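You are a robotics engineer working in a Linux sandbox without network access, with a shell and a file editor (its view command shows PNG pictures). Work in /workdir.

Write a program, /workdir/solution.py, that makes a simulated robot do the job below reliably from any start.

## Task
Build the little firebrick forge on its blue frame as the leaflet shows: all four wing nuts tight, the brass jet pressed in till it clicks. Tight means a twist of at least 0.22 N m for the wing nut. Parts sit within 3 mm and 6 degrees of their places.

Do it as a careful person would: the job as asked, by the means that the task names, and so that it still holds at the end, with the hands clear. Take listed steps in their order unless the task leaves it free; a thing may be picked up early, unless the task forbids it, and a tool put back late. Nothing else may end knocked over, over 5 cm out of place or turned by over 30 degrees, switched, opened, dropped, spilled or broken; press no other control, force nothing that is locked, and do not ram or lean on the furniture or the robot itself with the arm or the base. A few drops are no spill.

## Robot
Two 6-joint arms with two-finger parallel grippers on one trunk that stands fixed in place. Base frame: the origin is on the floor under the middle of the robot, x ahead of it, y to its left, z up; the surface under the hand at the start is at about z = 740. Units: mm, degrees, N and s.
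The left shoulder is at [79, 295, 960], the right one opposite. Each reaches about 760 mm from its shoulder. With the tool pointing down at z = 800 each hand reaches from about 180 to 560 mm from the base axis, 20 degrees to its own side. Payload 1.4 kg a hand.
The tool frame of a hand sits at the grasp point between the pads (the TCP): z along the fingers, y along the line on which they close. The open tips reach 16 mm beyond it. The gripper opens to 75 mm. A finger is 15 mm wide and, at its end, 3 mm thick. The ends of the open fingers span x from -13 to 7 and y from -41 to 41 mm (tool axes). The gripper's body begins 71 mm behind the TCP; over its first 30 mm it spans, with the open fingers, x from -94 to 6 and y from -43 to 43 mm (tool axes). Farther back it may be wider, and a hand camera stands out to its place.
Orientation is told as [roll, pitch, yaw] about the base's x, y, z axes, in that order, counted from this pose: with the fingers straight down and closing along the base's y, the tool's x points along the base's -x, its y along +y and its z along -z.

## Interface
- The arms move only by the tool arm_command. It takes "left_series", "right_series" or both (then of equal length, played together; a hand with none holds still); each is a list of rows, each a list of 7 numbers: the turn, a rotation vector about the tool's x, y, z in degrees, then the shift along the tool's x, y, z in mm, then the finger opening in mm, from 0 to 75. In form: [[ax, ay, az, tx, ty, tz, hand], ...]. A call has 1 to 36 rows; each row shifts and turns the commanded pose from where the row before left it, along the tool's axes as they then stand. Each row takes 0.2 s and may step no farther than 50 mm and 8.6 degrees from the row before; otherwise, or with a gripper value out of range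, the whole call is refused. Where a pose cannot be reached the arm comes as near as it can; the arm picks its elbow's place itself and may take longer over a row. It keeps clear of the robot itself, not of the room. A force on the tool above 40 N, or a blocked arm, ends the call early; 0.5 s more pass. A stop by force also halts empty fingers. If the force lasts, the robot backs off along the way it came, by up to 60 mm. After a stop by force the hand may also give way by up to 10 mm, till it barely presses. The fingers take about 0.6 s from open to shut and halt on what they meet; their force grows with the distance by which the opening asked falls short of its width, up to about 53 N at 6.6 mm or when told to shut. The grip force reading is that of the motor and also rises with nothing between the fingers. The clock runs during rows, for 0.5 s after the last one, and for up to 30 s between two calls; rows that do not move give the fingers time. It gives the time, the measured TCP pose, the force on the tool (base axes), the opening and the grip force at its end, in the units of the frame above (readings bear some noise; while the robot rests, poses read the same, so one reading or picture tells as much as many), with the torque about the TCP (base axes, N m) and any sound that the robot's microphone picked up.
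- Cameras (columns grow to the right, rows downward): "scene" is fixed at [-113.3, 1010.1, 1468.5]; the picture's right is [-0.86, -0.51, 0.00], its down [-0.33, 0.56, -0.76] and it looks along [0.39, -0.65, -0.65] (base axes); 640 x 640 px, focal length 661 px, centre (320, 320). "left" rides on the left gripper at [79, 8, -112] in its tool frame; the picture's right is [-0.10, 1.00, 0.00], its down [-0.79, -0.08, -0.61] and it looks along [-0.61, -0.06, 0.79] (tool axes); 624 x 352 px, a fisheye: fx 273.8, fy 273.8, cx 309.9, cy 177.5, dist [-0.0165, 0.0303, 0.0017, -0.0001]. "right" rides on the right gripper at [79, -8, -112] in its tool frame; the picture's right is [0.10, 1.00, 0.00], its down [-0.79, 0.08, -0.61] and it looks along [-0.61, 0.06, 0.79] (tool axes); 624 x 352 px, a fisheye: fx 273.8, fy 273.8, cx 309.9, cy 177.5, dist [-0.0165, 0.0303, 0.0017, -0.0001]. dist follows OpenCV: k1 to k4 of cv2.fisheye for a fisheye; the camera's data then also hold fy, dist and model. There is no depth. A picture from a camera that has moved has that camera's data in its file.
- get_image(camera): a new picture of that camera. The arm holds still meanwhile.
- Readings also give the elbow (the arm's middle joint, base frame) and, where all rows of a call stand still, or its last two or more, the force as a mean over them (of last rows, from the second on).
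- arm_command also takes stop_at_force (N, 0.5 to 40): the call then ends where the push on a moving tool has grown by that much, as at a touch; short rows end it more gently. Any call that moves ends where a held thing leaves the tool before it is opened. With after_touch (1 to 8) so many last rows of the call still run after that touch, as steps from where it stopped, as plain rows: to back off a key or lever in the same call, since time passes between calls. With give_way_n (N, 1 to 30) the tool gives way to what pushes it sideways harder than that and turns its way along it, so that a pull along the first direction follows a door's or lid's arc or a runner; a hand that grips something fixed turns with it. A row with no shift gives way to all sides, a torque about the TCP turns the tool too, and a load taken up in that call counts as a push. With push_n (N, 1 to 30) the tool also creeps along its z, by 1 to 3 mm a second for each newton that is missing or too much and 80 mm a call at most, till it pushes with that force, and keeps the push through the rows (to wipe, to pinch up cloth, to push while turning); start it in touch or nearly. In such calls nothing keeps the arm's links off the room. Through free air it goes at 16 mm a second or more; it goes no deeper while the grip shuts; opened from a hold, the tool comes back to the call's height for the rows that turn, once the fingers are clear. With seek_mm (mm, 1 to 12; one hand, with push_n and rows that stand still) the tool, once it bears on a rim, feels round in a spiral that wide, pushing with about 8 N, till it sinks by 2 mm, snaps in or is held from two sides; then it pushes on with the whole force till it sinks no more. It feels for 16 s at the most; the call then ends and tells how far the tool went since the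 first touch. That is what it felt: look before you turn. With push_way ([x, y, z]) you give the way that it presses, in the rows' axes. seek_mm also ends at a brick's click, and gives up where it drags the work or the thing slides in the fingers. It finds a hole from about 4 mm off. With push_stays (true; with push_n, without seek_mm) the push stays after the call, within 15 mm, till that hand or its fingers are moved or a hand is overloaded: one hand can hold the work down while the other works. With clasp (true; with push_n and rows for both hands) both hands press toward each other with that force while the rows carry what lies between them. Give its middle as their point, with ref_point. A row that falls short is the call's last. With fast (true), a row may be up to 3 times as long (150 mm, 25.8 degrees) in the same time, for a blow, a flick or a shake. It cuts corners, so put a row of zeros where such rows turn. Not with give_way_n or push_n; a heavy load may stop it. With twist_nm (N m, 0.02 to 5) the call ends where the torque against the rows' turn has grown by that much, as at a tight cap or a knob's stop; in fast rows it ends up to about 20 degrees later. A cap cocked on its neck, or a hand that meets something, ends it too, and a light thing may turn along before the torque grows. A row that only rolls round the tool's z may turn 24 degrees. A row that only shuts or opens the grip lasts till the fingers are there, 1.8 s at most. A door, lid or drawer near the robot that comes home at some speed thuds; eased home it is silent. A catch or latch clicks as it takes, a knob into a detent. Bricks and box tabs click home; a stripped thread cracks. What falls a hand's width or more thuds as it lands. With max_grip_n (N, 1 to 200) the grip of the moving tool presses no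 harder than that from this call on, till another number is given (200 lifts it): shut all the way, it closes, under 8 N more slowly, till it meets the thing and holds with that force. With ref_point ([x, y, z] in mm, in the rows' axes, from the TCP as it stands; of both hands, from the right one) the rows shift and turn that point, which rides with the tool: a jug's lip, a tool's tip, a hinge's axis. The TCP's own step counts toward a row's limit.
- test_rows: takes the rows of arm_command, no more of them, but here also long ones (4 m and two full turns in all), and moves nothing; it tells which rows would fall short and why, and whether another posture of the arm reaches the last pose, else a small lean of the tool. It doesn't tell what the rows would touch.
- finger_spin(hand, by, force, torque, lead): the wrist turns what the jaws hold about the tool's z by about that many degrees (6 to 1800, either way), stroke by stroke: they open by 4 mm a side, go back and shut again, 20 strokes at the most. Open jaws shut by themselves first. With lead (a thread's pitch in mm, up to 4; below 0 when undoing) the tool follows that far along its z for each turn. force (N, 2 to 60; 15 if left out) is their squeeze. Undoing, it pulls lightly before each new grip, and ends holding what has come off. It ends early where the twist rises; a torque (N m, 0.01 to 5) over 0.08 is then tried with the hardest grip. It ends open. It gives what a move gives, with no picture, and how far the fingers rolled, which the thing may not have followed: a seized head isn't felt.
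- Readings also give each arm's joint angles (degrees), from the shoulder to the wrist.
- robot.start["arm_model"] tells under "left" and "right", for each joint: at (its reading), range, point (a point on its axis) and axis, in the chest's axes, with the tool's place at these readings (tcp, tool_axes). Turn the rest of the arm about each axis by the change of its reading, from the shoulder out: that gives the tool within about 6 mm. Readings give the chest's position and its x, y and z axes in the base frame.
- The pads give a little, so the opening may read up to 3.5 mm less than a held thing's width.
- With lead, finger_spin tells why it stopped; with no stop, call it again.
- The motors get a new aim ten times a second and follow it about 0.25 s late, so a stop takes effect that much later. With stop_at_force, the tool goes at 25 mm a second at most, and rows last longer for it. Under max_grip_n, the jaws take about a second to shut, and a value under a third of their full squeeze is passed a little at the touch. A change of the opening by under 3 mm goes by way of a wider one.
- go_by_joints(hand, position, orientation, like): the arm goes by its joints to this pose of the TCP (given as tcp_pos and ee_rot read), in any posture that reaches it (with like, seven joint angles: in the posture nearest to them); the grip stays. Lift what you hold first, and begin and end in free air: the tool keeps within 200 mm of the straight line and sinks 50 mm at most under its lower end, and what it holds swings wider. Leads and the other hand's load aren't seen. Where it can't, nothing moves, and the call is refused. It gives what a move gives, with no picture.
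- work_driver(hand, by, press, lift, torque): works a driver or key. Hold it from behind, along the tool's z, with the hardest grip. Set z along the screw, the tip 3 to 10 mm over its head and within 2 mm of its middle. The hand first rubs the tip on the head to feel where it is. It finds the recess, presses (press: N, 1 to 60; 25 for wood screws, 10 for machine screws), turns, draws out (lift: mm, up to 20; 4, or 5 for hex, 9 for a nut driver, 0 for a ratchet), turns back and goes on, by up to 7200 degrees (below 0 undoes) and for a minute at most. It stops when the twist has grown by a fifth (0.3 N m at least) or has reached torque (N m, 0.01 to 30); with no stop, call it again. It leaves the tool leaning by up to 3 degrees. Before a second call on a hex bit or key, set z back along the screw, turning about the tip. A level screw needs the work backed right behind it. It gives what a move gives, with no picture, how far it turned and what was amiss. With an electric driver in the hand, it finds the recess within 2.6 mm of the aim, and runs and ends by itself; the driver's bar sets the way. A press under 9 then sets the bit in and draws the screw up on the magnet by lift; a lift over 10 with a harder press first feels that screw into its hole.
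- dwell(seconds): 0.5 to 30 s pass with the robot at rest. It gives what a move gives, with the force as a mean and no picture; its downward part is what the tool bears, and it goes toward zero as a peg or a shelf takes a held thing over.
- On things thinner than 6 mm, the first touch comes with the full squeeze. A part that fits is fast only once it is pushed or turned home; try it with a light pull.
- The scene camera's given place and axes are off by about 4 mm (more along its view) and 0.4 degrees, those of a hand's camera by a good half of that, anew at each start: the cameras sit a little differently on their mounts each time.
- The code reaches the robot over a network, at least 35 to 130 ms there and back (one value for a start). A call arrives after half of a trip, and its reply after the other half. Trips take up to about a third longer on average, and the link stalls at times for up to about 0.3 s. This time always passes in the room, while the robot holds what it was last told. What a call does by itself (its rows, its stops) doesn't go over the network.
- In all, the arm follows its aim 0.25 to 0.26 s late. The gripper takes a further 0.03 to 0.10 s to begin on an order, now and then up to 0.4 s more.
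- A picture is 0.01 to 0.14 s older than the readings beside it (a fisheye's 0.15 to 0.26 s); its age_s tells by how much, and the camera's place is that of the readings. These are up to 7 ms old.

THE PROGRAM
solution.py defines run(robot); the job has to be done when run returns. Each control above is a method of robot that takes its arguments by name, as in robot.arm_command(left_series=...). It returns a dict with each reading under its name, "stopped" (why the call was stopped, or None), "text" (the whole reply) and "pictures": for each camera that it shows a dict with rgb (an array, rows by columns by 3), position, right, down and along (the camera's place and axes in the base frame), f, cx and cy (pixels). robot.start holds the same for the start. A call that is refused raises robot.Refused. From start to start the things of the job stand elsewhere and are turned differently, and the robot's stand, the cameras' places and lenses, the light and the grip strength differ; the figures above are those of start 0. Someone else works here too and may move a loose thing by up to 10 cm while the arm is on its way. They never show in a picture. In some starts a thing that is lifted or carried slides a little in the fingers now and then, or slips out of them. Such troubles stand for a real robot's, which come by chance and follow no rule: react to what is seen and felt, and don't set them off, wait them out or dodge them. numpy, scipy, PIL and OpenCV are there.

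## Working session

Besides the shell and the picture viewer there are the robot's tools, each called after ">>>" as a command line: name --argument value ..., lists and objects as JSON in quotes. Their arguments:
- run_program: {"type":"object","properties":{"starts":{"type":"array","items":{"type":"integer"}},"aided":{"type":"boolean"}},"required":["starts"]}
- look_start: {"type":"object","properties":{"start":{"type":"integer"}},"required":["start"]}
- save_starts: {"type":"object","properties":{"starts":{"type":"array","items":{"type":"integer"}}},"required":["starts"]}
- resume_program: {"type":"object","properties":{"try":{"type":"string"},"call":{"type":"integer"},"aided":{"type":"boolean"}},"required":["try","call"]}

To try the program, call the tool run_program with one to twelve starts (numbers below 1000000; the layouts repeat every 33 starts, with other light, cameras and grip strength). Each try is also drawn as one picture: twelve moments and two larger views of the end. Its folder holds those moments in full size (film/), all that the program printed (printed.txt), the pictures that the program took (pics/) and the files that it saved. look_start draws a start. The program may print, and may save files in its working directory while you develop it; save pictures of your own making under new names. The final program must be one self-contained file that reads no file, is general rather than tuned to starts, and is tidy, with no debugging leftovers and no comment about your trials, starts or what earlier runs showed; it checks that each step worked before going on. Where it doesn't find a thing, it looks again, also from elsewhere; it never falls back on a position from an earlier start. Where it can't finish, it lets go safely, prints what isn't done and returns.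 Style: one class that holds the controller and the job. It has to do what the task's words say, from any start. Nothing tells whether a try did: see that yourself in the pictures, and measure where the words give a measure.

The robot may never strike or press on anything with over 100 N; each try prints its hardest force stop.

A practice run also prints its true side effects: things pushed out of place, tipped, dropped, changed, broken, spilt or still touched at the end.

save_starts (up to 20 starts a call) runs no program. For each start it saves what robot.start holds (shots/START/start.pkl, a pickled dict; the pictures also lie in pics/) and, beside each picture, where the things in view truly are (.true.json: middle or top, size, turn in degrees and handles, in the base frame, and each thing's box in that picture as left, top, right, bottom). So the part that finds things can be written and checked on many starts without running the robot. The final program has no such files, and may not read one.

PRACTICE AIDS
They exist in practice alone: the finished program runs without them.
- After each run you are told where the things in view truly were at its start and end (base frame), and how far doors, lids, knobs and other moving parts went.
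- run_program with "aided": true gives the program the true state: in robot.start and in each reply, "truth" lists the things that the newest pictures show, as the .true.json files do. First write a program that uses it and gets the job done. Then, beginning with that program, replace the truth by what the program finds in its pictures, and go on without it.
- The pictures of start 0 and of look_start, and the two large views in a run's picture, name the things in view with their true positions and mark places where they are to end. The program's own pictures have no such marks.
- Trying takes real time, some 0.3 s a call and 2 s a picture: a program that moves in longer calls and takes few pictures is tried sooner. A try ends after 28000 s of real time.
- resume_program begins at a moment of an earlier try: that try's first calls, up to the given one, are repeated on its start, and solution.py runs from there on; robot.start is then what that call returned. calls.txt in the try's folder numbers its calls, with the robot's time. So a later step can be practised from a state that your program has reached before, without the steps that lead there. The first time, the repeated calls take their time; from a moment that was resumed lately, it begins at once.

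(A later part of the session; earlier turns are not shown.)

>>> run_program --starts '[88,89,90,91,92,93,94,95,96,97,98]' --aided true

```text
start 88: the program ran to its end; ended at 22 s after 21 calls; force stops 0; side effects: none; picture: runs/045_start88/film.png
truly, at the start (base frame, mm): forge frame middle [501.0, 41.0, 822.0], turned -4.0 degrees; flat firebrick middle [347.0, 233.0, 756.0], turned -162.0 degrees; flat firebrick middle [596.0, 228.0, 756.0], turned 163.0 degrees; flat firebrick middle [340.0, 327.0, 756.0], turned 0.0 degrees; flat firebrick middle [551.0, 335.0, 756.0], turned 4.0 degrees; flat firebrick middle [320.0, 505.0, 756.0], turned 107.0 degrees; bored firebrick middle [558.0, 523.0, 756.0], turned -98.0 degrees; long firebrick middle [520.0, -95.0, 768.0], turned -91.0 degrees; clamp bar middle [288.0, 70.0, 745.0], turned -91.0 degrees; long firebrick middle [494.0, -175.0, 768.0], turned -98.0 degrees; clamp bar middle [350.0, 59.0, 745.0], turned -102.0 degrees; short firebrick middle [711.0, -138.0, 768.0], turned 68.0 degrees; burner nozzle middle [592.0, -392.0, 763.0], turned -178.0 degrees; burner pipe middle [362.0, -229.0, 796.0], turned -82.0 degrees; air bell middle [457.0, -261.0, 765.0], turned 86.0 degrees; wing nut middle [386.0, -333.0, 749.0], turned 20.0 degrees
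truly, at the end (base frame, mm): forge frame middle [501.0, 41.0, 822.0], turned -4.0 degrees; flat firebrick middle [347.0, 233.0, 756.0], turned -162.0 degrees; flat firebrick middle [596.0, 228.0, 756.0], turned 163.0 degrees; flat firebrick middle [340.0, 327.0, 756.0], turned 0.0 degrees; flat firebrick middle [551.0, 335.0, 756.0], turned 4.0 degrees; flat firebrick middle [320.0, 505.0, 756.0], turned 107.0 degrees; bored firebrick middle [558.0, 523.0, 756.0], turned -98.0 degrees; long firebrick middle [520.0, -95.0, 768.0], turned -91.0 degrees; clamp bar middle [288.0, 70.0, 745.0], turned -91.0 degrees; long firebrick middle [494.0, -175.0, 768.0], turned -98.0 degrees; clamp bar middle [350.0, 59.0, 745.0], turned -102.0 degrees; short firebrick middle [711.0, -138.0, 768.0], turned 68.0 degrees; burner nozzle middle [592.0, -392.0, 763.0], turned -178.0 degrees; burner pipe middle [362.0, -229.0, 796.0], turned -82.0 degrees; air bell middle [457.0, -261.0, 765.0], turned 86.0 degrees; wing nut middle [386.0, -333.0, 749.0], turned 20.0 degrees

start 89: the program ran to its end; ended at 21 s after 21 calls; force stops 0; side effects: none; picture: runs/045_start89/film.png
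truly, at the start (base frame, mm): forge frame middle [507.0, -14.0, 822.0], turned 80.0 degrees; flat firebrick middle [332.0, 207.0, 756.0], turned -50.0 degrees; flat firebrick middle [533.0, 153.0, 756.0], turned 6.0 degrees; flat firebrick middle [340.0, 456.0, 756.0], turned 175.0 degrees; flat firebrick middle [531.0, 235.0, 756.0], turned -2.0 degrees; flat firebrick middle [348.0, 330.0, 756.0], turned -3.0 degrees; bored firebrick middle [559.0, 363.0, 756.0], turned 105.0 degrees; long firebrick middle [542.0, -183.0, 768.0], turned 85.0 degrees; clamp bar middle [275.0, -53.0, 745.0], turned -95.0 degrees; long firebrick middle [480.0, -271.0, 768.0], turned -98.0 degrees; clamp bar middle [337.0, 14.0, 745.0], turned -95.0 degrees; short firebrick middle [572.0, -426.0, 768.0], turned -12.0 degrees; burner nozzle middle [750.0, -216.0, 763.0], turned -87.0 degrees; burner pipe middle [419.0, -370.0, 796.0], turned -104.0 degrees; air bell middle [538.0, -495.0, 765.0], turned -175.0 degrees; wing nut middle [294.0, -372.0, 749.0], turned 6.0 degrees
truly, at the end (base frame, mm): forge frame middle [507.0, -14.0, 822.0], turned 80.0 degrees; flat firebrick middle [332.0, 207.0, 756.0], turned -50.0 degrees; flat firebrick middle [533.0, 153.0, 756.0], turned 6.0 degrees; flat firebrick middle [340.0, 456.0, 756.0], turned 175.0 degrees; flat firebrick middle [531.0, 235.0, 756.0], turned -2.0 degrees; flat firebrick middle [348.0, 330.0, 756.0], turned -3.0 degrees; bored firebrick middle [559.0, 363.0, 756.0], turned 105.0 degrees; long firebrick middle [542.0, -183.0, 768.0], turned 85.0 degrees; clamp bar middle [275.0, -53.0, 745.0], turned -95.0 degrees; long firebrick middle [480.0, -271.0, 768.0], turned -98.0 degrees; clamp bar middle [337.0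, 14.0, 745.0], turned -95.0 degrees; short firebrick middle [572.0, -426.0, 768.0], turned -12.0 degrees; burner nozzle middle [750.0, -216.0, 763.0], turned -87.0 degrees; burner pipe middle [419.0, -370.0, 796.0], turned -104.0 degrees; air bell middle [538.0, -495.0, 765.0], turned -175.0 degrees; wing nut middle [294.0, -372.0, 749.0], turned 6.0 degrees

start 90: the program ran to its end; ended at 22 s after 21 calls; force stops 0; side effects: none; picture: runs/045_start90/film.png
truly, at the start (base frame, mm): forge frame middle [582.0, 36.0, 822.0], turned -106.0 degrees; flat firebrick middle [384.0, 211.0, 756.0], turned 5.0 degrees; flat firebrick middle [553.0, 200.0, 756.0], turned 0.0 degrees; flat firebrick middle [409.0, 472.0, 756.0], turned 166.0 degrees; flat firebrick middle [601.0, 303.0, 756.0], turned 0.0 degrees; flat firebrick middle [419.0, 345.0, 756.0], turned -16.0 degrees; bored firebrick middle [592.0, 481.0, 756.0], turned 86.0 degrees; long firebrick middle [599.0, -154.0, 768.0], turned -92.0 degrees; clamp bar middle [314.0, 7.0, 745.0], turned -91.0 degrees; long firebrick middle [664.0, -235.0, 768.0], turned 94.0 degrees; clamp bar middle [424.0, -79.0, 745.0], turned 94.0 degrees; short firebrick middle [718.0, -339.0, 768.0], turned 46.0 degrees; burner nozzle middle [482.0, -254.0, 763.0], turned -164.0 degrees; burner pipe middle [468.0, -328.0, 796.0], turned -85.0 degrees; air bell middle [599.0, -453.0, 765.0], turned -13.0 degrees; wing nut middle [332.0, -257.0, 749.0], turned -94.0 degrees
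truly, at the end (base frame, mm): forge frame middle [582.0, 36.0, 822.0], turned -106.0 degrees; flat firebrick middle [384.0, 211.0, 756.0], turned 5.0 degrees; flat firebrick middle [553.0, 200.0, 756.0], turned 0.0 degrees; flat firebrick middle [409.0, 472.0, 756.0], turned 166.0 degrees; flat firebrick middle [601.0, 303.0, 756.0], turned 0.0 degrees; flat firebrick middle [419.0, 345.0, 756.0], turned -16.0 degrees; bored firebrick middle [592.0, 481.0, 756.0], turned 86.0 degrees; long firebrick middle [599.0, -154.0, 768.0], turned -92.0 degrees; clamp bar middle [314.0, 7.0, 745.0], turned -91.0 degrees; long firebrick middle [664.0, -235.0, 768.0], turned 94.0 degrees; clamp bar middle [424.0, -79.0, 745.0], turned 94.0 degrees; short firebrick middle [718.0, -339.0, 768.0], turned 46.0 degrees; burner nozzle middle [482.0, -254.0, 763.0], turned -164.0 degrees; burner pipe middle [468.0, -328.0, 796.0], turned -85.0 degrees; air bell middle [599.0, -453.0, 765.0], turned -13.0 degrees; wing nut middle [332.0, -257.0, 749.0], turned -94.0 degrees

start 91: the program ran to its end; ended at 22 s after 21 calls; force stops 0; side effects: none; picture: runs/045_start91/film.png
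truly, at the start (base frame, mm): forge frame middle [485.0, 70.0, 822.0], turned -90.0 degrees; flat firebrick middle [350.0, 245.0, 756.0], turned 2.0 degrees; flat firebrick middle [537.0, 213.0, 756.0], turned -4.0 degrees; flat firebrick middle [360.0, 395.0, 756.0], turned 11.0 degrees; flat firebrick middle [579.0, 342.0, 756.0], turned -15.0 degrees; flat firebrick middle [572.0, 529.0, 756.0], turned -33.0 degrees; bored firebrick middle [386.0, 549.0, 756.0], turned -18.0 degrees; long firebrick middle [708.0, 37.0, 768.0], turned 21.0 degrees; clamp bar middle [271.0, 100.0, 745.0], turned 92.0 degrees; long firebrick middle [711.0, -209.0, 768.0], turned 18.0 degrees; clamp bar middle [342.0, 39.0, 745.0], turned -105.0 degrees; short firebrick middle [361.0, -390.0, 768.0], turned -98.0 degrees; burner nozzle middle [472.0, -351.0, 763.0], turned 147.0 degrees; burner pipe middle [416.0, -198.0, 796.0], turned -69.0 degrees; air bell middle [573.0, -164.0, 765.0], turned 74.0 degrees; wing nut middle [273.0, -106.0, 749.0], turned -23.0 degrees
truly, at the end (base frame, mm): forge frame middle [485.0, 70.0, 822.0], turned -90.0 degrees; flat firebrick middle [350.0, 245.0, 756.0], turned 2.0 degrees; flat firebrick middle [537.0, 213.0, 756.0], turned -4.0 degrees; flat firebrick middle [360.0, 395.0, 756.0], turned 11.0 degrees; flat firebrick middle [579.0, 342.0, 756.0], turned -15.0 degrees; flat firebrick middle [572.0, 529.0, 756.0], turned -33.0 degrees; bored firebrick middle [386.0, 549.0, 756.0], turned -18.0 degrees; long firebrick middle [708.0, 37.0, 768.0], turned 21.0 degrees; clamp bar middle [271.0, 100.0, 745.0], turned 92.0 degrees; long firebrick middle [711.0, -209.0, 768.0], turned 18.0 degrees; clamp bar middle [342.0, 39.0, 745.0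], turned -105.0 degrees; short firebrick middle [361.0, -390.0, 768.0], turned -98.0 degrees; burner nozzle middle [472.0, -351.0, 763.0], turned 147.0 degrees; burner pipe middle [416.0, -198.0, 796.0], turned -69.0 degrees; air bell middle [573.0, -164.0, 765.0], turned 74.0 degrees; wing nut middle [273.0, -106.0, 749.0], turned -23.0 degrees

start 92: the program ran to its end; ended at 21 s after 21 calls; force stops 0; side effects: none; picture: runs/045_start92/film.png
truly, at the start (base frame, mm): forge frame middle [425.0, 144.0, 822.0], turned -89.0 degrees; flat firebrick middle [294.0, 308.0, 756.0], turned -2.0 degrees; flat firebrick middle [584.0, 65.0, 756.0], turned 93.0 degrees; flat firebrick middle [287.0, 387.0, 756.0], turned 1.0 degrees; flat firebrick middle [547.0, 342.0, 756.0], turned -79.0 degrees; flat firebrick middle [299.0, 559.0, 756.0], turned 114.0 degrees; bored firebrick middle [454.0, 502.0, 756.0], turned 33.0 degrees; long firebrick middle [495.0, -61.0, 768.0], turned -91.0 degrees; clamp bar middle [229.0, 56.0, 745.0], turned -97.0 degrees; long firebrick middle [468.0, -135.0, 768.0], turned -93.0 degrees; clamp bar middle [292.0, 120.0, 745.0], turned -93.0 degrees; short firebrick middle [723.0, -89.0, 768.0], turned -169.0 degrees; burner nozzle middle [314.0, -32.0, 763.0], turned -82.0 degrees; burner pipe middle [401.0, -211.0, 796.0], turned -65.0 degrees; air bell middle [502.0, -245.0, 765.0], turned 78.0 degrees; wing nut middle [249.0, -192.0, 749.0], turned 108.0 degrees
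truly, at the end (base frame, mm): forge frame middle [425.0, 144.0, 822.0], turned -89.0 degrees; flat firebrick middle [294.0, 308.0, 756.0], turned -2.0 degrees; flat firebrick middle [584.0, 65.0, 756.0], turned 93.0 degrees; flat firebrick middle [287.0, 387.0, 756.0], turned 1.0 degrees; flat firebrick middle [547.0, 342.0, 756.0], turned -79.0 degrees; flat firebrick middle [299.0, 559.0, 756.0], turned 114.0 degrees; bored firebrick middle [454.0, 502.0, 756.0], turned 33.0 degrees; long firebrick middle [495.0, -61.0, 768.0], turned -91.0 degrees; clamp bar middle [229.0, 56.0, 745.0], turned -97.0 degrees; long firebrick middle [468.0, -135.0, 768.0], turned -93.0 degrees; clamp bar middle [292.0, 120.0, 745.0], turned -93.0 degrees; short firebrick middle [723.0, -89.0, 768.0], turned -169.0 degrees; burner nozzle middle [314.0, -32.0, 763.0], turned -82.0 degrees; burner pipe middle [401.0, -211.0, 796.0], turned -65.0 degrees; air bell middle [502.0, -245.0, 765.0], turned 78.0 degrees; wing nut middle [249.0, -192.0, 749.0], turned 108.0 degrees

start 93: the program ran to its end; ended at 22 s after 22 calls; force stops 0; side effects: none; picture: runs/045_start93/film.png
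truly, at the start (base frame, mm): forge frame middle [476.0, 149.0, 822.0], turned -91.0 degrees; flat firebrick middle [417.0, 294.0, 756.0], turned -1.0 degrees; flat firebrick middle [626.0, -22.0, 756.0], turned 78.0 degrees; flat firebrick middle [318.0, 371.0, 756.0], turned 0.0 degrees; flat firebrick middle [511.0, 391.0, 756.0], turned 0.0 degrees; flat firebrick middle [282.0, 590.0, 756.0], turned 137.0 degrees; bored firebrick middle [484.0, 540.0, 756.0], turned -46.0 degrees; long firebrick middle [470.0, -50.0, 768.0], turned -87.0 degrees; clamp bar middle [232.0, 96.0, 745.0], turned -77.0 degrees; long firebrick middle [450.0, -112.0, 768.0], turned -89.0 degrees; clamp bar middle [325.0, 119.0, 745.0], turned -95.0 degrees; short firebrick middle [524.0, -199.0, 768.0], turned -134.0 degrees; burner nozzle middle [553.0, -298.0, 763.0], turned 77.0 degrees; burner pipe middle [292.0, -177.0, 796.0], turned -95.0 degrees; air bell middle [633.0, -157.0, 765.0], turned -18.0 degrees; wing nut middle [297.0, -23.0, 749.0], turned -78.0 degrees
truly, at the end (base frame, mm): forge frame middle [476.0, 149.0, 822.0], turned -91.0 degrees; flat firebrick middle [417.0, 294.0, 756.0], turned -1.0 degrees; flat firebrick middle [626.0, -22.0, 756.0], turned 78.0 degrees; flat firebrick middle [318.0, 371.0, 756.0], turned 0.0 degrees; flat firebrick middle [511.0, 391.0, 756.0], turned 0.0 degrees; flat firebrick middle [282.0, 590.0, 756.0], turned 137.0 degrees; bored firebrick middle [484.0, 540.0, 756.0], turned -46.0 degrees; long firebrick middle [470.0, -50.0, 768.0], turned -87.0 degrees; clamp bar middle [232.0, 96.0, 745.0], turned -77.0 degrees; long firebrick middle [450.0, -112.0, 768.0], turned -89.0 degrees; clamp bar middle [325.0, 119.0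, 745.0], turned -95.0 degrees; short firebrick middle [524.0, -199.0, 768.0], turned -134.0 degrees; burner nozzle middle [553.0, -298.0, 763.0], turned 77.0 degrees; burner pipe middle [292.0, -177.0, 796.0], turned -95.0 degrees; air bell middle [633.0, -157.0, 765.0], turned -18.0 degrees; wing nut middle [297.0, -23.0, 749.0], turned -78.0 degrees

start 94: the program ran to its end; ended at 23 s after 22 calls; force stops 0; side effects: none; picture: runs/045_start94/film.png
truly, at the start (base frame, mm): forge frame middle [374.0, -13.0, 822.0], turned -91.0 degrees; flat firebrick middle [257.0, 154.0, 756.0], turned -2.0 degrees; flat firebrick middle [435.0, 129.0, 756.0], turned -2.0 degrees; flat firebrick middle [235.0, 277.0, 756.0], turned -10.0 degrees; flat firebrick middle [464.0, 263.0, 756.0], turned -3.0 degrees; flat firebrick middle [244.0, 390.0, 756.0], turned -173.0 degrees; bored firebrick middle [420.0, 414.0, 756.0], turned -27.0 degrees; long firebrick middle [567.0, -138.0, 768.0], turned -51.0 degrees; clamp bar middle [254.0, -209.0, 745.0], turned 0.0 degrees; long firebrick middle [587.0, -341.0, 768.0], turned -15.0 degrees; clamp bar middle [205.0, -5.0, 745.0], turned -95.0 degrees; short firebrick middle [403.0, -262.0, 768.0], turned 98.0 degrees; burner nozzle middle [429.0, -440.0, 763.0], turned 167.0 degrees; burner pipe middle [300.0, -367.0, 796.0], turned -90.0 degrees; air bell middle [541.0, -483.0, 765.0], turned 177.0 degrees; wing nut middle [265.0, -145.0, 749.0], turned 85.0 degrees
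truly, at the end (base frame, mm): forge frame middle [374.0, -13.0, 822.0], turned -91.0 degrees; flat firebrick middle [257.0, 154.0, 756.0], turned -2.0 degrees; flat firebrick middle [435.0, 129.0, 756.0], turned -2.0 degrees; flat firebrick middle [235.0, 277.0, 756.0], turned -10.0 degrees; flat firebrick middle [464.0, 263.0, 756.0], turned -3.0 degrees; flat firebrick middle [244.0, 390.0, 756.0], turned -173.0 degrees; bored firebrick middle [420.0, 414.0, 756.0], turned -27.0 degrees; long firebrick middle [567.0, -138.0, 768.0], turned -51.0 degrees; clamp bar middle [254.0, -209.0, 745.0], turned 0.0 degrees; long firebrick middle [587.0, -341.0, 768.0], turned -15.0 degrees; clamp bar middle [205.0, -5.0, 745.0], turned -95.0 degrees; short firebrick middle [403.0, -262.0, 768.0], turned 98.0 degrees; burner nozzle middle [429.0, -440.0, 763.0], turned 167.0 degrees; burner pipe middle [300.0, -367.0, 796.0], turned -90.0 degrees; air bell middle [541.0, -483.0, 765.0], turned 177.0 degrees; wing nut middle [265.0, -145.0, 749.0], turned 85.0 degrees

start 95: the program ran to its end; ended at 21 s after 21 calls; force stops 0; side effects: none; picture: runs/045_start95/film.png
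truly, at the start (base frame, mm): forge frame middle [494.0, -15.0, 822.0], turned -84.0 degrees; flat firebrick middle [339.0, 148.0, 756.0], turned 8.0 degrees; flat firebrick middle [516.0, 152.0, 756.0], turned 4.0 degrees; flat firebrick middle [346.0, 253.0, 756.0], turned 167.0 degrees; flat firebrick middle [541.0, 282.0, 756.0], turned 8.0 degrees; flat firebrick middle [310.0, 382.0, 756.0], turned -176.0 degrees; bored firebrick middle [493.0, 443.0, 756.0], turned -5.0 degrees; long firebrick middle [636.0, -189.0, 768.0], turned -94.0 degrees; clamp bar middle [273.0, -15.0, 745.0], turned -93.0 degrees; long firebrick middle [490.0, -280.0, 768.0], turned -98.0 degrees; clamp bar middle [348.0, -13.0, 745.0], turned -100.0 degrees; short firebrick middle [731.0, -274.0, 768.0], turned -147.0 degrees; burner nozzle middle [486.0, -437.0, 763.0], turned -135.0 degrees; burner pipe middle [340.0, -368.0, 796.0], turned -84.0 degrees; air bell middle [399.0, -205.0, 765.0], turned -175.0 degrees; wing nut middle [501.0, -182.0, 749.0], turned 8.0 degrees
truly, at the end (base frame, mm): forge frame middle [494.0, -15.0, 822.0], turned -84.0 degrees; flat firebrick middle [339.0, 148.0, 756.0], turned 8.0 degrees; flat firebrick middle [516.0, 152.0, 756.0], turned 4.0 degrees; flat firebrick middle [346.0, 253.0, 756.0], turned 167.0 degrees; flat firebrick middle [541.0, 282.0, 756.0], turned 8.0 degrees; flat firebrick middle [310.0, 382.0, 756.0], turned -176.0 degrees; bored firebrick middle [493.0, 443.0, 756.0], turned -5.0 degrees; long firebrick middle [636.0, -189.0, 768.0], turned -94.0 degrees; clamp bar middle [273.0, -15.0, 745.0], turned -93.0 degrees; long firebrick middle [490.0, -280.0, 768.0], turned -98.0 degrees; clamp bar middle [348.0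, -13.0, 745.0], turned -100.0 degrees; short firebrick middle [731.0, -274.0, 768.0], turned -147.0 degrees; burner nozzle middle [486.0, -437.0, 763.0], turned -135.0 degrees; burner pipe middle [340.0, -368.0, 796.0], turned -84.0 degrees; air bell middle [399.0, -205.0, 765.0], turned -175.0 degrees; wing nut middle [501.0, -182.0, 749.0], turned 8.0 degrees

start 96: the program ran to its end; ended at 21 s after 21 calls; force stops 0; side effects: none; picture: runs/045_start96/film.png
truly, at the start (base frame, mm): forge frame middle [469.0, 147.0, 822.0], turned -84.0 degrees; flat firebrick middle [281.0, 311.0, 756.0], turned -1.0 degrees; flat firebrick middle [513.0, 308.0, 756.0], turned 1.0 degrees; flat firebrick middle [317.0, 393.0, 756.0], turned -7.0 degrees; flat firebrick middle [557.0, 404.0, 756.0], turned -171.0 degrees; flat firebrick middle [278.0, 536.0, 756.0], turned -138.0 degrees; bored firebrick middle [488.0, 529.0, 756.0], turned 12.0 degrees; long firebrick middle [583.0, -61.0, 768.0], turned 92.0 degrees; clamp bar middle [230.0, 99.0, 745.0], turned -94.0 degrees; long firebrick middle [565.0, -126.0, 768.0], turned -87.0 degrees; clamp bar middle [303.0, 81.0, 745.0], turned -87.0 degrees; short firebrick middle [620.0, 42.0, 768.0], turned -76.0 degrees; burner nozzle middle [391.0, -333.0, 763.0], turned 137.0 degrees; burner pipe middle [362.0, -256.0, 796.0], turned -110.0 degrees; air bell middle [426.0, -157.0, 765.0], turned -175.0 degrees; wing nut middle [454.0, -58.0, 749.0], turned -102.0 degrees
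truly, at the end (base frame, mm): forge frame middle [469.0, 147.0, 822.0], turned -84.0 degrees; flat firebrick middle [281.0, 311.0, 756.0], turned -1.0 degrees; flat firebrick middle [513.0, 308.0, 756.0], turned 1.0 degrees; flat firebrick middle [317.0, 393.0, 756.0], turned -7.0 degrees; flat firebrick middle [557.0, 404.0, 756.0], turned -171.0 degrees; flat firebrick middle [278.0, 536.0, 756.0], turned -138.0 degrees; bored firebrick middle [488.0, 529.0, 756.0], turned 12.0 degrees; long firebrick middle [583.0, -61.0, 768.0], turned 92.0 degrees; clamp bar middle [230.0, 99.0, 745.0], turned -94.0 degrees; long firebrick middle [565.0, -126.0, 768.0], turned -87.0 degrees; clamp bar middle [303.0, 81.0, 745.0], turned -87.0 degrees; short firebrick middle [620.0, 42.0, 768.0], turned -76.0 degrees; burner nozzle middle [391.0, -333.0, 763.0], turned 137.0 degrees; burner pipe middle [362.0, -256.0, 796.0], turned -110.0 degrees; air bell middle [426.0, -157.0, 765.0], turned -175.0 degrees; wing nut middle [454.0, -58.0, 749.0], turned -102.0 degrees

start 97: the program ran to its end; ended at 22 s after 21 calls; force stops 0; side effects: none; picture: runs/045_start97/film.png
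truly, at the start (base frame, mm): forge frame middle [440.0, 181.0, 822.0], turned -102.0 degrees; flat firebrick middle [317.0, 350.0, 756.0], turned 1.0 degrees; flat firebrick middle [525.0, 343.0, 756.0], turned 4.0 degrees; flat firebrick middle [383.0, 555.0, 756.0], turned 170.0 degrees; flat firebrick middle [554.0, 426.0, 756.0], turned 0.0 degrees; flat firebrick middle [246.0, 518.0, 756.0], turned 85.0 degrees; bored firebrick middle [591.0, 574.0, 756.0], turned 96.0 degrees; long firebrick middle [479.0, 22.0, 768.0], turned -93.0 degrees; clamp bar middle [204.0, 163.0, 745.0], turned -92.0 degrees; long firebrick middle [472.0, -260.0, 768.0], turned -39.0 degrees; clamp bar middle [266.0, 188.0, 745.0], turned -83.0 degrees; short firebrick middle [557.0, -61.0, 768.0], turned 115.0 degrees; burner nozzle middle [679.0, 28.0, 763.0], turned -57.0 degrees; burner pipe middle [310.0, -164.0, 796.0], turned -90.0 degrees; air bell middle [259.0, -237.0, 765.0], turned 44.0 degrees; wing nut middle [359.0, -31.0, 749.0], turned 178.0 degrees
truly, at the end (base frame, mm): forge frame middle [440.0, 181.0, 822.0], turned -102.0 degrees; flat firebrick middle [317.0, 350.0, 756.0], turned 1.0 degrees; flat firebrick middle [525.0, 343.0, 756.0], turned 4.0 degrees; flat firebrick middle [383.0, 555.0, 756.0], turned 170.0 degrees; flat firebrick middle [554.0, 426.0, 756.0], turned 0.0 degrees; flat firebrick middle [246.0, 518.0, 756.0], turned 85.0 degrees; bored firebrick middle [591.0, 574.0, 756.0], turned 96.0 degrees; long firebrick middle [479.0, 22.0, 768.0], turned -93.0 degrees; clamp bar middle [204.0, 163.0, 745.0], turned -92.0 degrees; long firebrick middle [472.0, -260.0, 768.0], turned -39.0 degrees; clamp bar middle [266.0, 188.0, 745.0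], turned -83.0 degrees; short firebrick middle [557.0, -61.0, 768.0], turned 115.0 degrees; burner nozzle middle [679.0, 28.0, 763.0], turned -57.0 degrees; burner pipe middle [310.0, -164.0, 796.0], turned -90.0 degrees; air bell middle [259.0, -237.0, 765.0], turned 44.0 degrees; wing nut middle [359.0, -31.0, 749.0], turned 178.0 degrees

start 98: the program ran to its end; ended at 21 s after 21 calls; force stops 0; side effects: none; picture: runs/045_start98/film.png
truly, at the start (base frame, mm): forge frame middle [479.0, 63.0, 822.0], turned -92.0 degrees; flat firebrick middle [355.0, 233.0, 756.0], turned 2.0 degrees; flat firebrick middle [666.0, 22.0, 756.0], turned 36.0 degrees; flat firebrick middle [466.0, 324.0, 756.0], turned 6.0 degrees; flat firebrick middle [522.0, 473.0, 756.0], turned -145.0 degrees; flat firebrick middle [335.0, 476.0, 756.0], turned 15.0 degrees; bored firebrick middle [528.0, 239.0, 756.0], turned -3.0 degrees; long firebrick middle [569.0, -142.0, 768.0], turned -145.0 degrees; clamp bar middle [294.0, 63.0, 745.0], turned -91.0 degrees; long firebrick middle [477.0, -414.0, 768.0], turned 89.0 degrees; clamp bar middle [348.0, 70.0, 745.0], turned -89.0 degrees; short firebrick middle [498.0, -260.0, 768.0], turned -176.0 degrees; burner nozzle middle [630.0, -372.0, 763.0], turned 2.0 degrees; burner pipe middle [363.0, -275.0, 796.0], turned -92.0 degrees; air bell middle [315.0, -372.0, 765.0], turned -119.0 degrees; wing nut middle [388.0, -185.0, 749.0], turned -149.0 degrees
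truly, at the end (base frame, mm): forge frame middle [479.0, 63.0, 822.0], turned -92.0 degrees; flat firebrick middle [355.0, 233.0, 756.0], turned 2.0 degrees; flat firebrick middle [666.0, 22.0, 756.0], turned 36.0 degrees; flat firebrick middle [466.0, 324.0, 756.0], turned 6.0 degrees; flat firebrick middle [522.0, 473.0, 756.0], turned -145.0 degrees; flat firebrick middle [335.0, 476.0, 756.0], turned 15.0 degrees; bored firebrick middle [528.0, 239.0, 756.0], turned -3.0 degrees; long firebrick middle [569.0, -142.0, 768.0], turned -145.0 degrees; clamp bar middle [294.0, 63.0, 745.0], turned -91.0 degrees; long firebrick middle [477.0, -414.0, 768.0], turned 89.0 degrees; clamp bar middle [348.0, 70.0, 745.0], turned -89.0 degrees; short firebrick middle [498.0, -260.0, 768.0], turned -176.0 degrees; burner nozzle middle [630.0, -372.0, 763.0], turned 2.0 degrees; burner pipe middle [363.0, -275.0, 796.0], turned -92.0 degrees; air bell middle [315.0, -372.0, 765.0], turned -119.0 degrees; wing nut middle [388.0, -185.0, 749.0], turned -149.0 degrees
```

```bash
cd /workdir; for d in runs/04[45]_*; do echo $d $(grep -h -e RESULT -e 'CHECKPOINT surveyed' -e Setback $d/log.txt); done
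```

```text
runs/044_start77 [21 22] CHECKPOINT surveyed 22:36:40 30 [21 22] RESULT {} {}
runs/044_start78 [21 21] CHECKPOINT surveyed 22:35:44 28 [21 21] RESULT {} {}
runs/044_start79 [21 22] CHECKPOINT surveyed 22:36:50 31 [21 22] RESULT {} {}
runs/044_start80 [21 22] CHECKPOINT surveyed 22:36:48 29 [21 22] RESULT {} {}
runs/044_start81 [21 23] CHECKPOINT surveyed 22:36:44 42 [21 23] RESULT {} {}
runs/044_start82 [22 21] CHECKPOINT surveyed 22:36:49 29 [22 21] RESULT {} {}
runs/044_start83 [22 22] CHECKPOINT surveyed 22:35:08 27 [22 22] RESULT {} {}
runs/044_start84 [21 21] CHECKPOINT surveyed 22:36:38 29 [21 21] RESULT {} {}
runs/044_start85 [21 22] CHECKPOINT surveyed 22:36:32 29 [21 22] RESULT {} {}
runs/044_start86 [21 21] CHECKPOINT surveyed 22:36:38 29 [21 21] RESULT {} {}
runs/044_start87 [21 21] CHECKPOINT surveyed 22:35:52 29 [21 21] RESULT {} {}
runs/045_start88 [21 22] CHECKPOINT surveyed 22:39:08 23 [21 22] RESULT {} {}
runs/045_start89 [21 21] CHECKPOINT surveyed 22:39:07 23 [21 21] RESULT {} {}
runs/045_start90 [21 22] CHECKPOINT surveyed 22:40:12 27 [21 22] RESULT {} {}
runs/045_start91 [21 22] CHECKPOINT surveyed 22:40:14 22 [21 22] RESULT {} {}
runs/045_start92 [21 21] CHECKPOINT surveyed 22:40:04 24 [21 21] RESULT {} {}
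runs/045_start93 [22 22] CHECKPOINT surveyed 22:40:17 33 [22 22] RESULT {} {}
runs/045_start94 [22 23] CHECKPOINT surveyed 22:40:15 23 [22 23] RESULT {} {}
runs/045_start95 [21 21] CHECKPOINT surveyed 22:39:57 23 [21 21] RESULT {} {}
runs/045_start96 [21 21] CHECKPOINT surveyed 22:40:29 37 [21 21] RESULT {} {}
runs/045_start97 [21 21] CHECKPOINT surveyed 22:39:26 27 [21 21] RESULT {} {}
runs/045_start98 [21 21] CHECKPOINT surveyed 22:38:51 22 [21 21] RESULT {} {}
```

```bash
cd /workdir && wc -l src/*.py dev/*.py && ls runs | tail -40
```

```text
   219 src/a_geom.py
   166 src/b_shapes.py
   172 src/c_parts.py
   205 src/d_pictures.py
   274 src/e_filter.py
   227 src/f_find.py
   301 src/g_move.py
   112 src/h_plan.py
   262 src/i_handle.py
   454 src/j_job.py
    12 dev/ed.py
    38 dev/ex.py
    21 dev/ex2.py
    19 dev/fake.py
    31 dev/free.py
    59 dev/harness.py
    13 dev/hist.py
    35 dev/kin.py
    23 dev/lib.py
     4 dev/mk.py
    26 dev/ov.py
    34 dev/pfit.py
    11 dev/plot.py
    40 dev/refit.py
    39 dev/shapefit.py
    85 dev/sim.py
    24 dev/survey_rec.py
    11 dev/trk.py
    12 dev/view.py
    98 dev/vis0.py
    26 dev/x_a.py
     9 dev/x_b.py
    21 dev/x_fine.py
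    20 dev/x_fric.py
    20 dev/x_full.py
    10 dev/x_lim.py
     9 dev/x_ramp.py
    20 dev/x_tw.py
  3162 total
039_start45
039_start51
039_start52
039_start55
040_start45
041_start28
042_start28
043_start66
043_start67
043_start68
043_start69
043_start70
043_start71
043_start72
043_start73
043_start74
043_start75
043_start76
044_start77
044_start78
044_start79
044_start80
044_start81
044_start82
044_start83
044_start84
044_start85
044_start86
044_start87
045_start88
045_start89
045_start90
045_start91
045_start92
045_start93
045_start94
045_start95
045_start96
045_start97
045_start98
```

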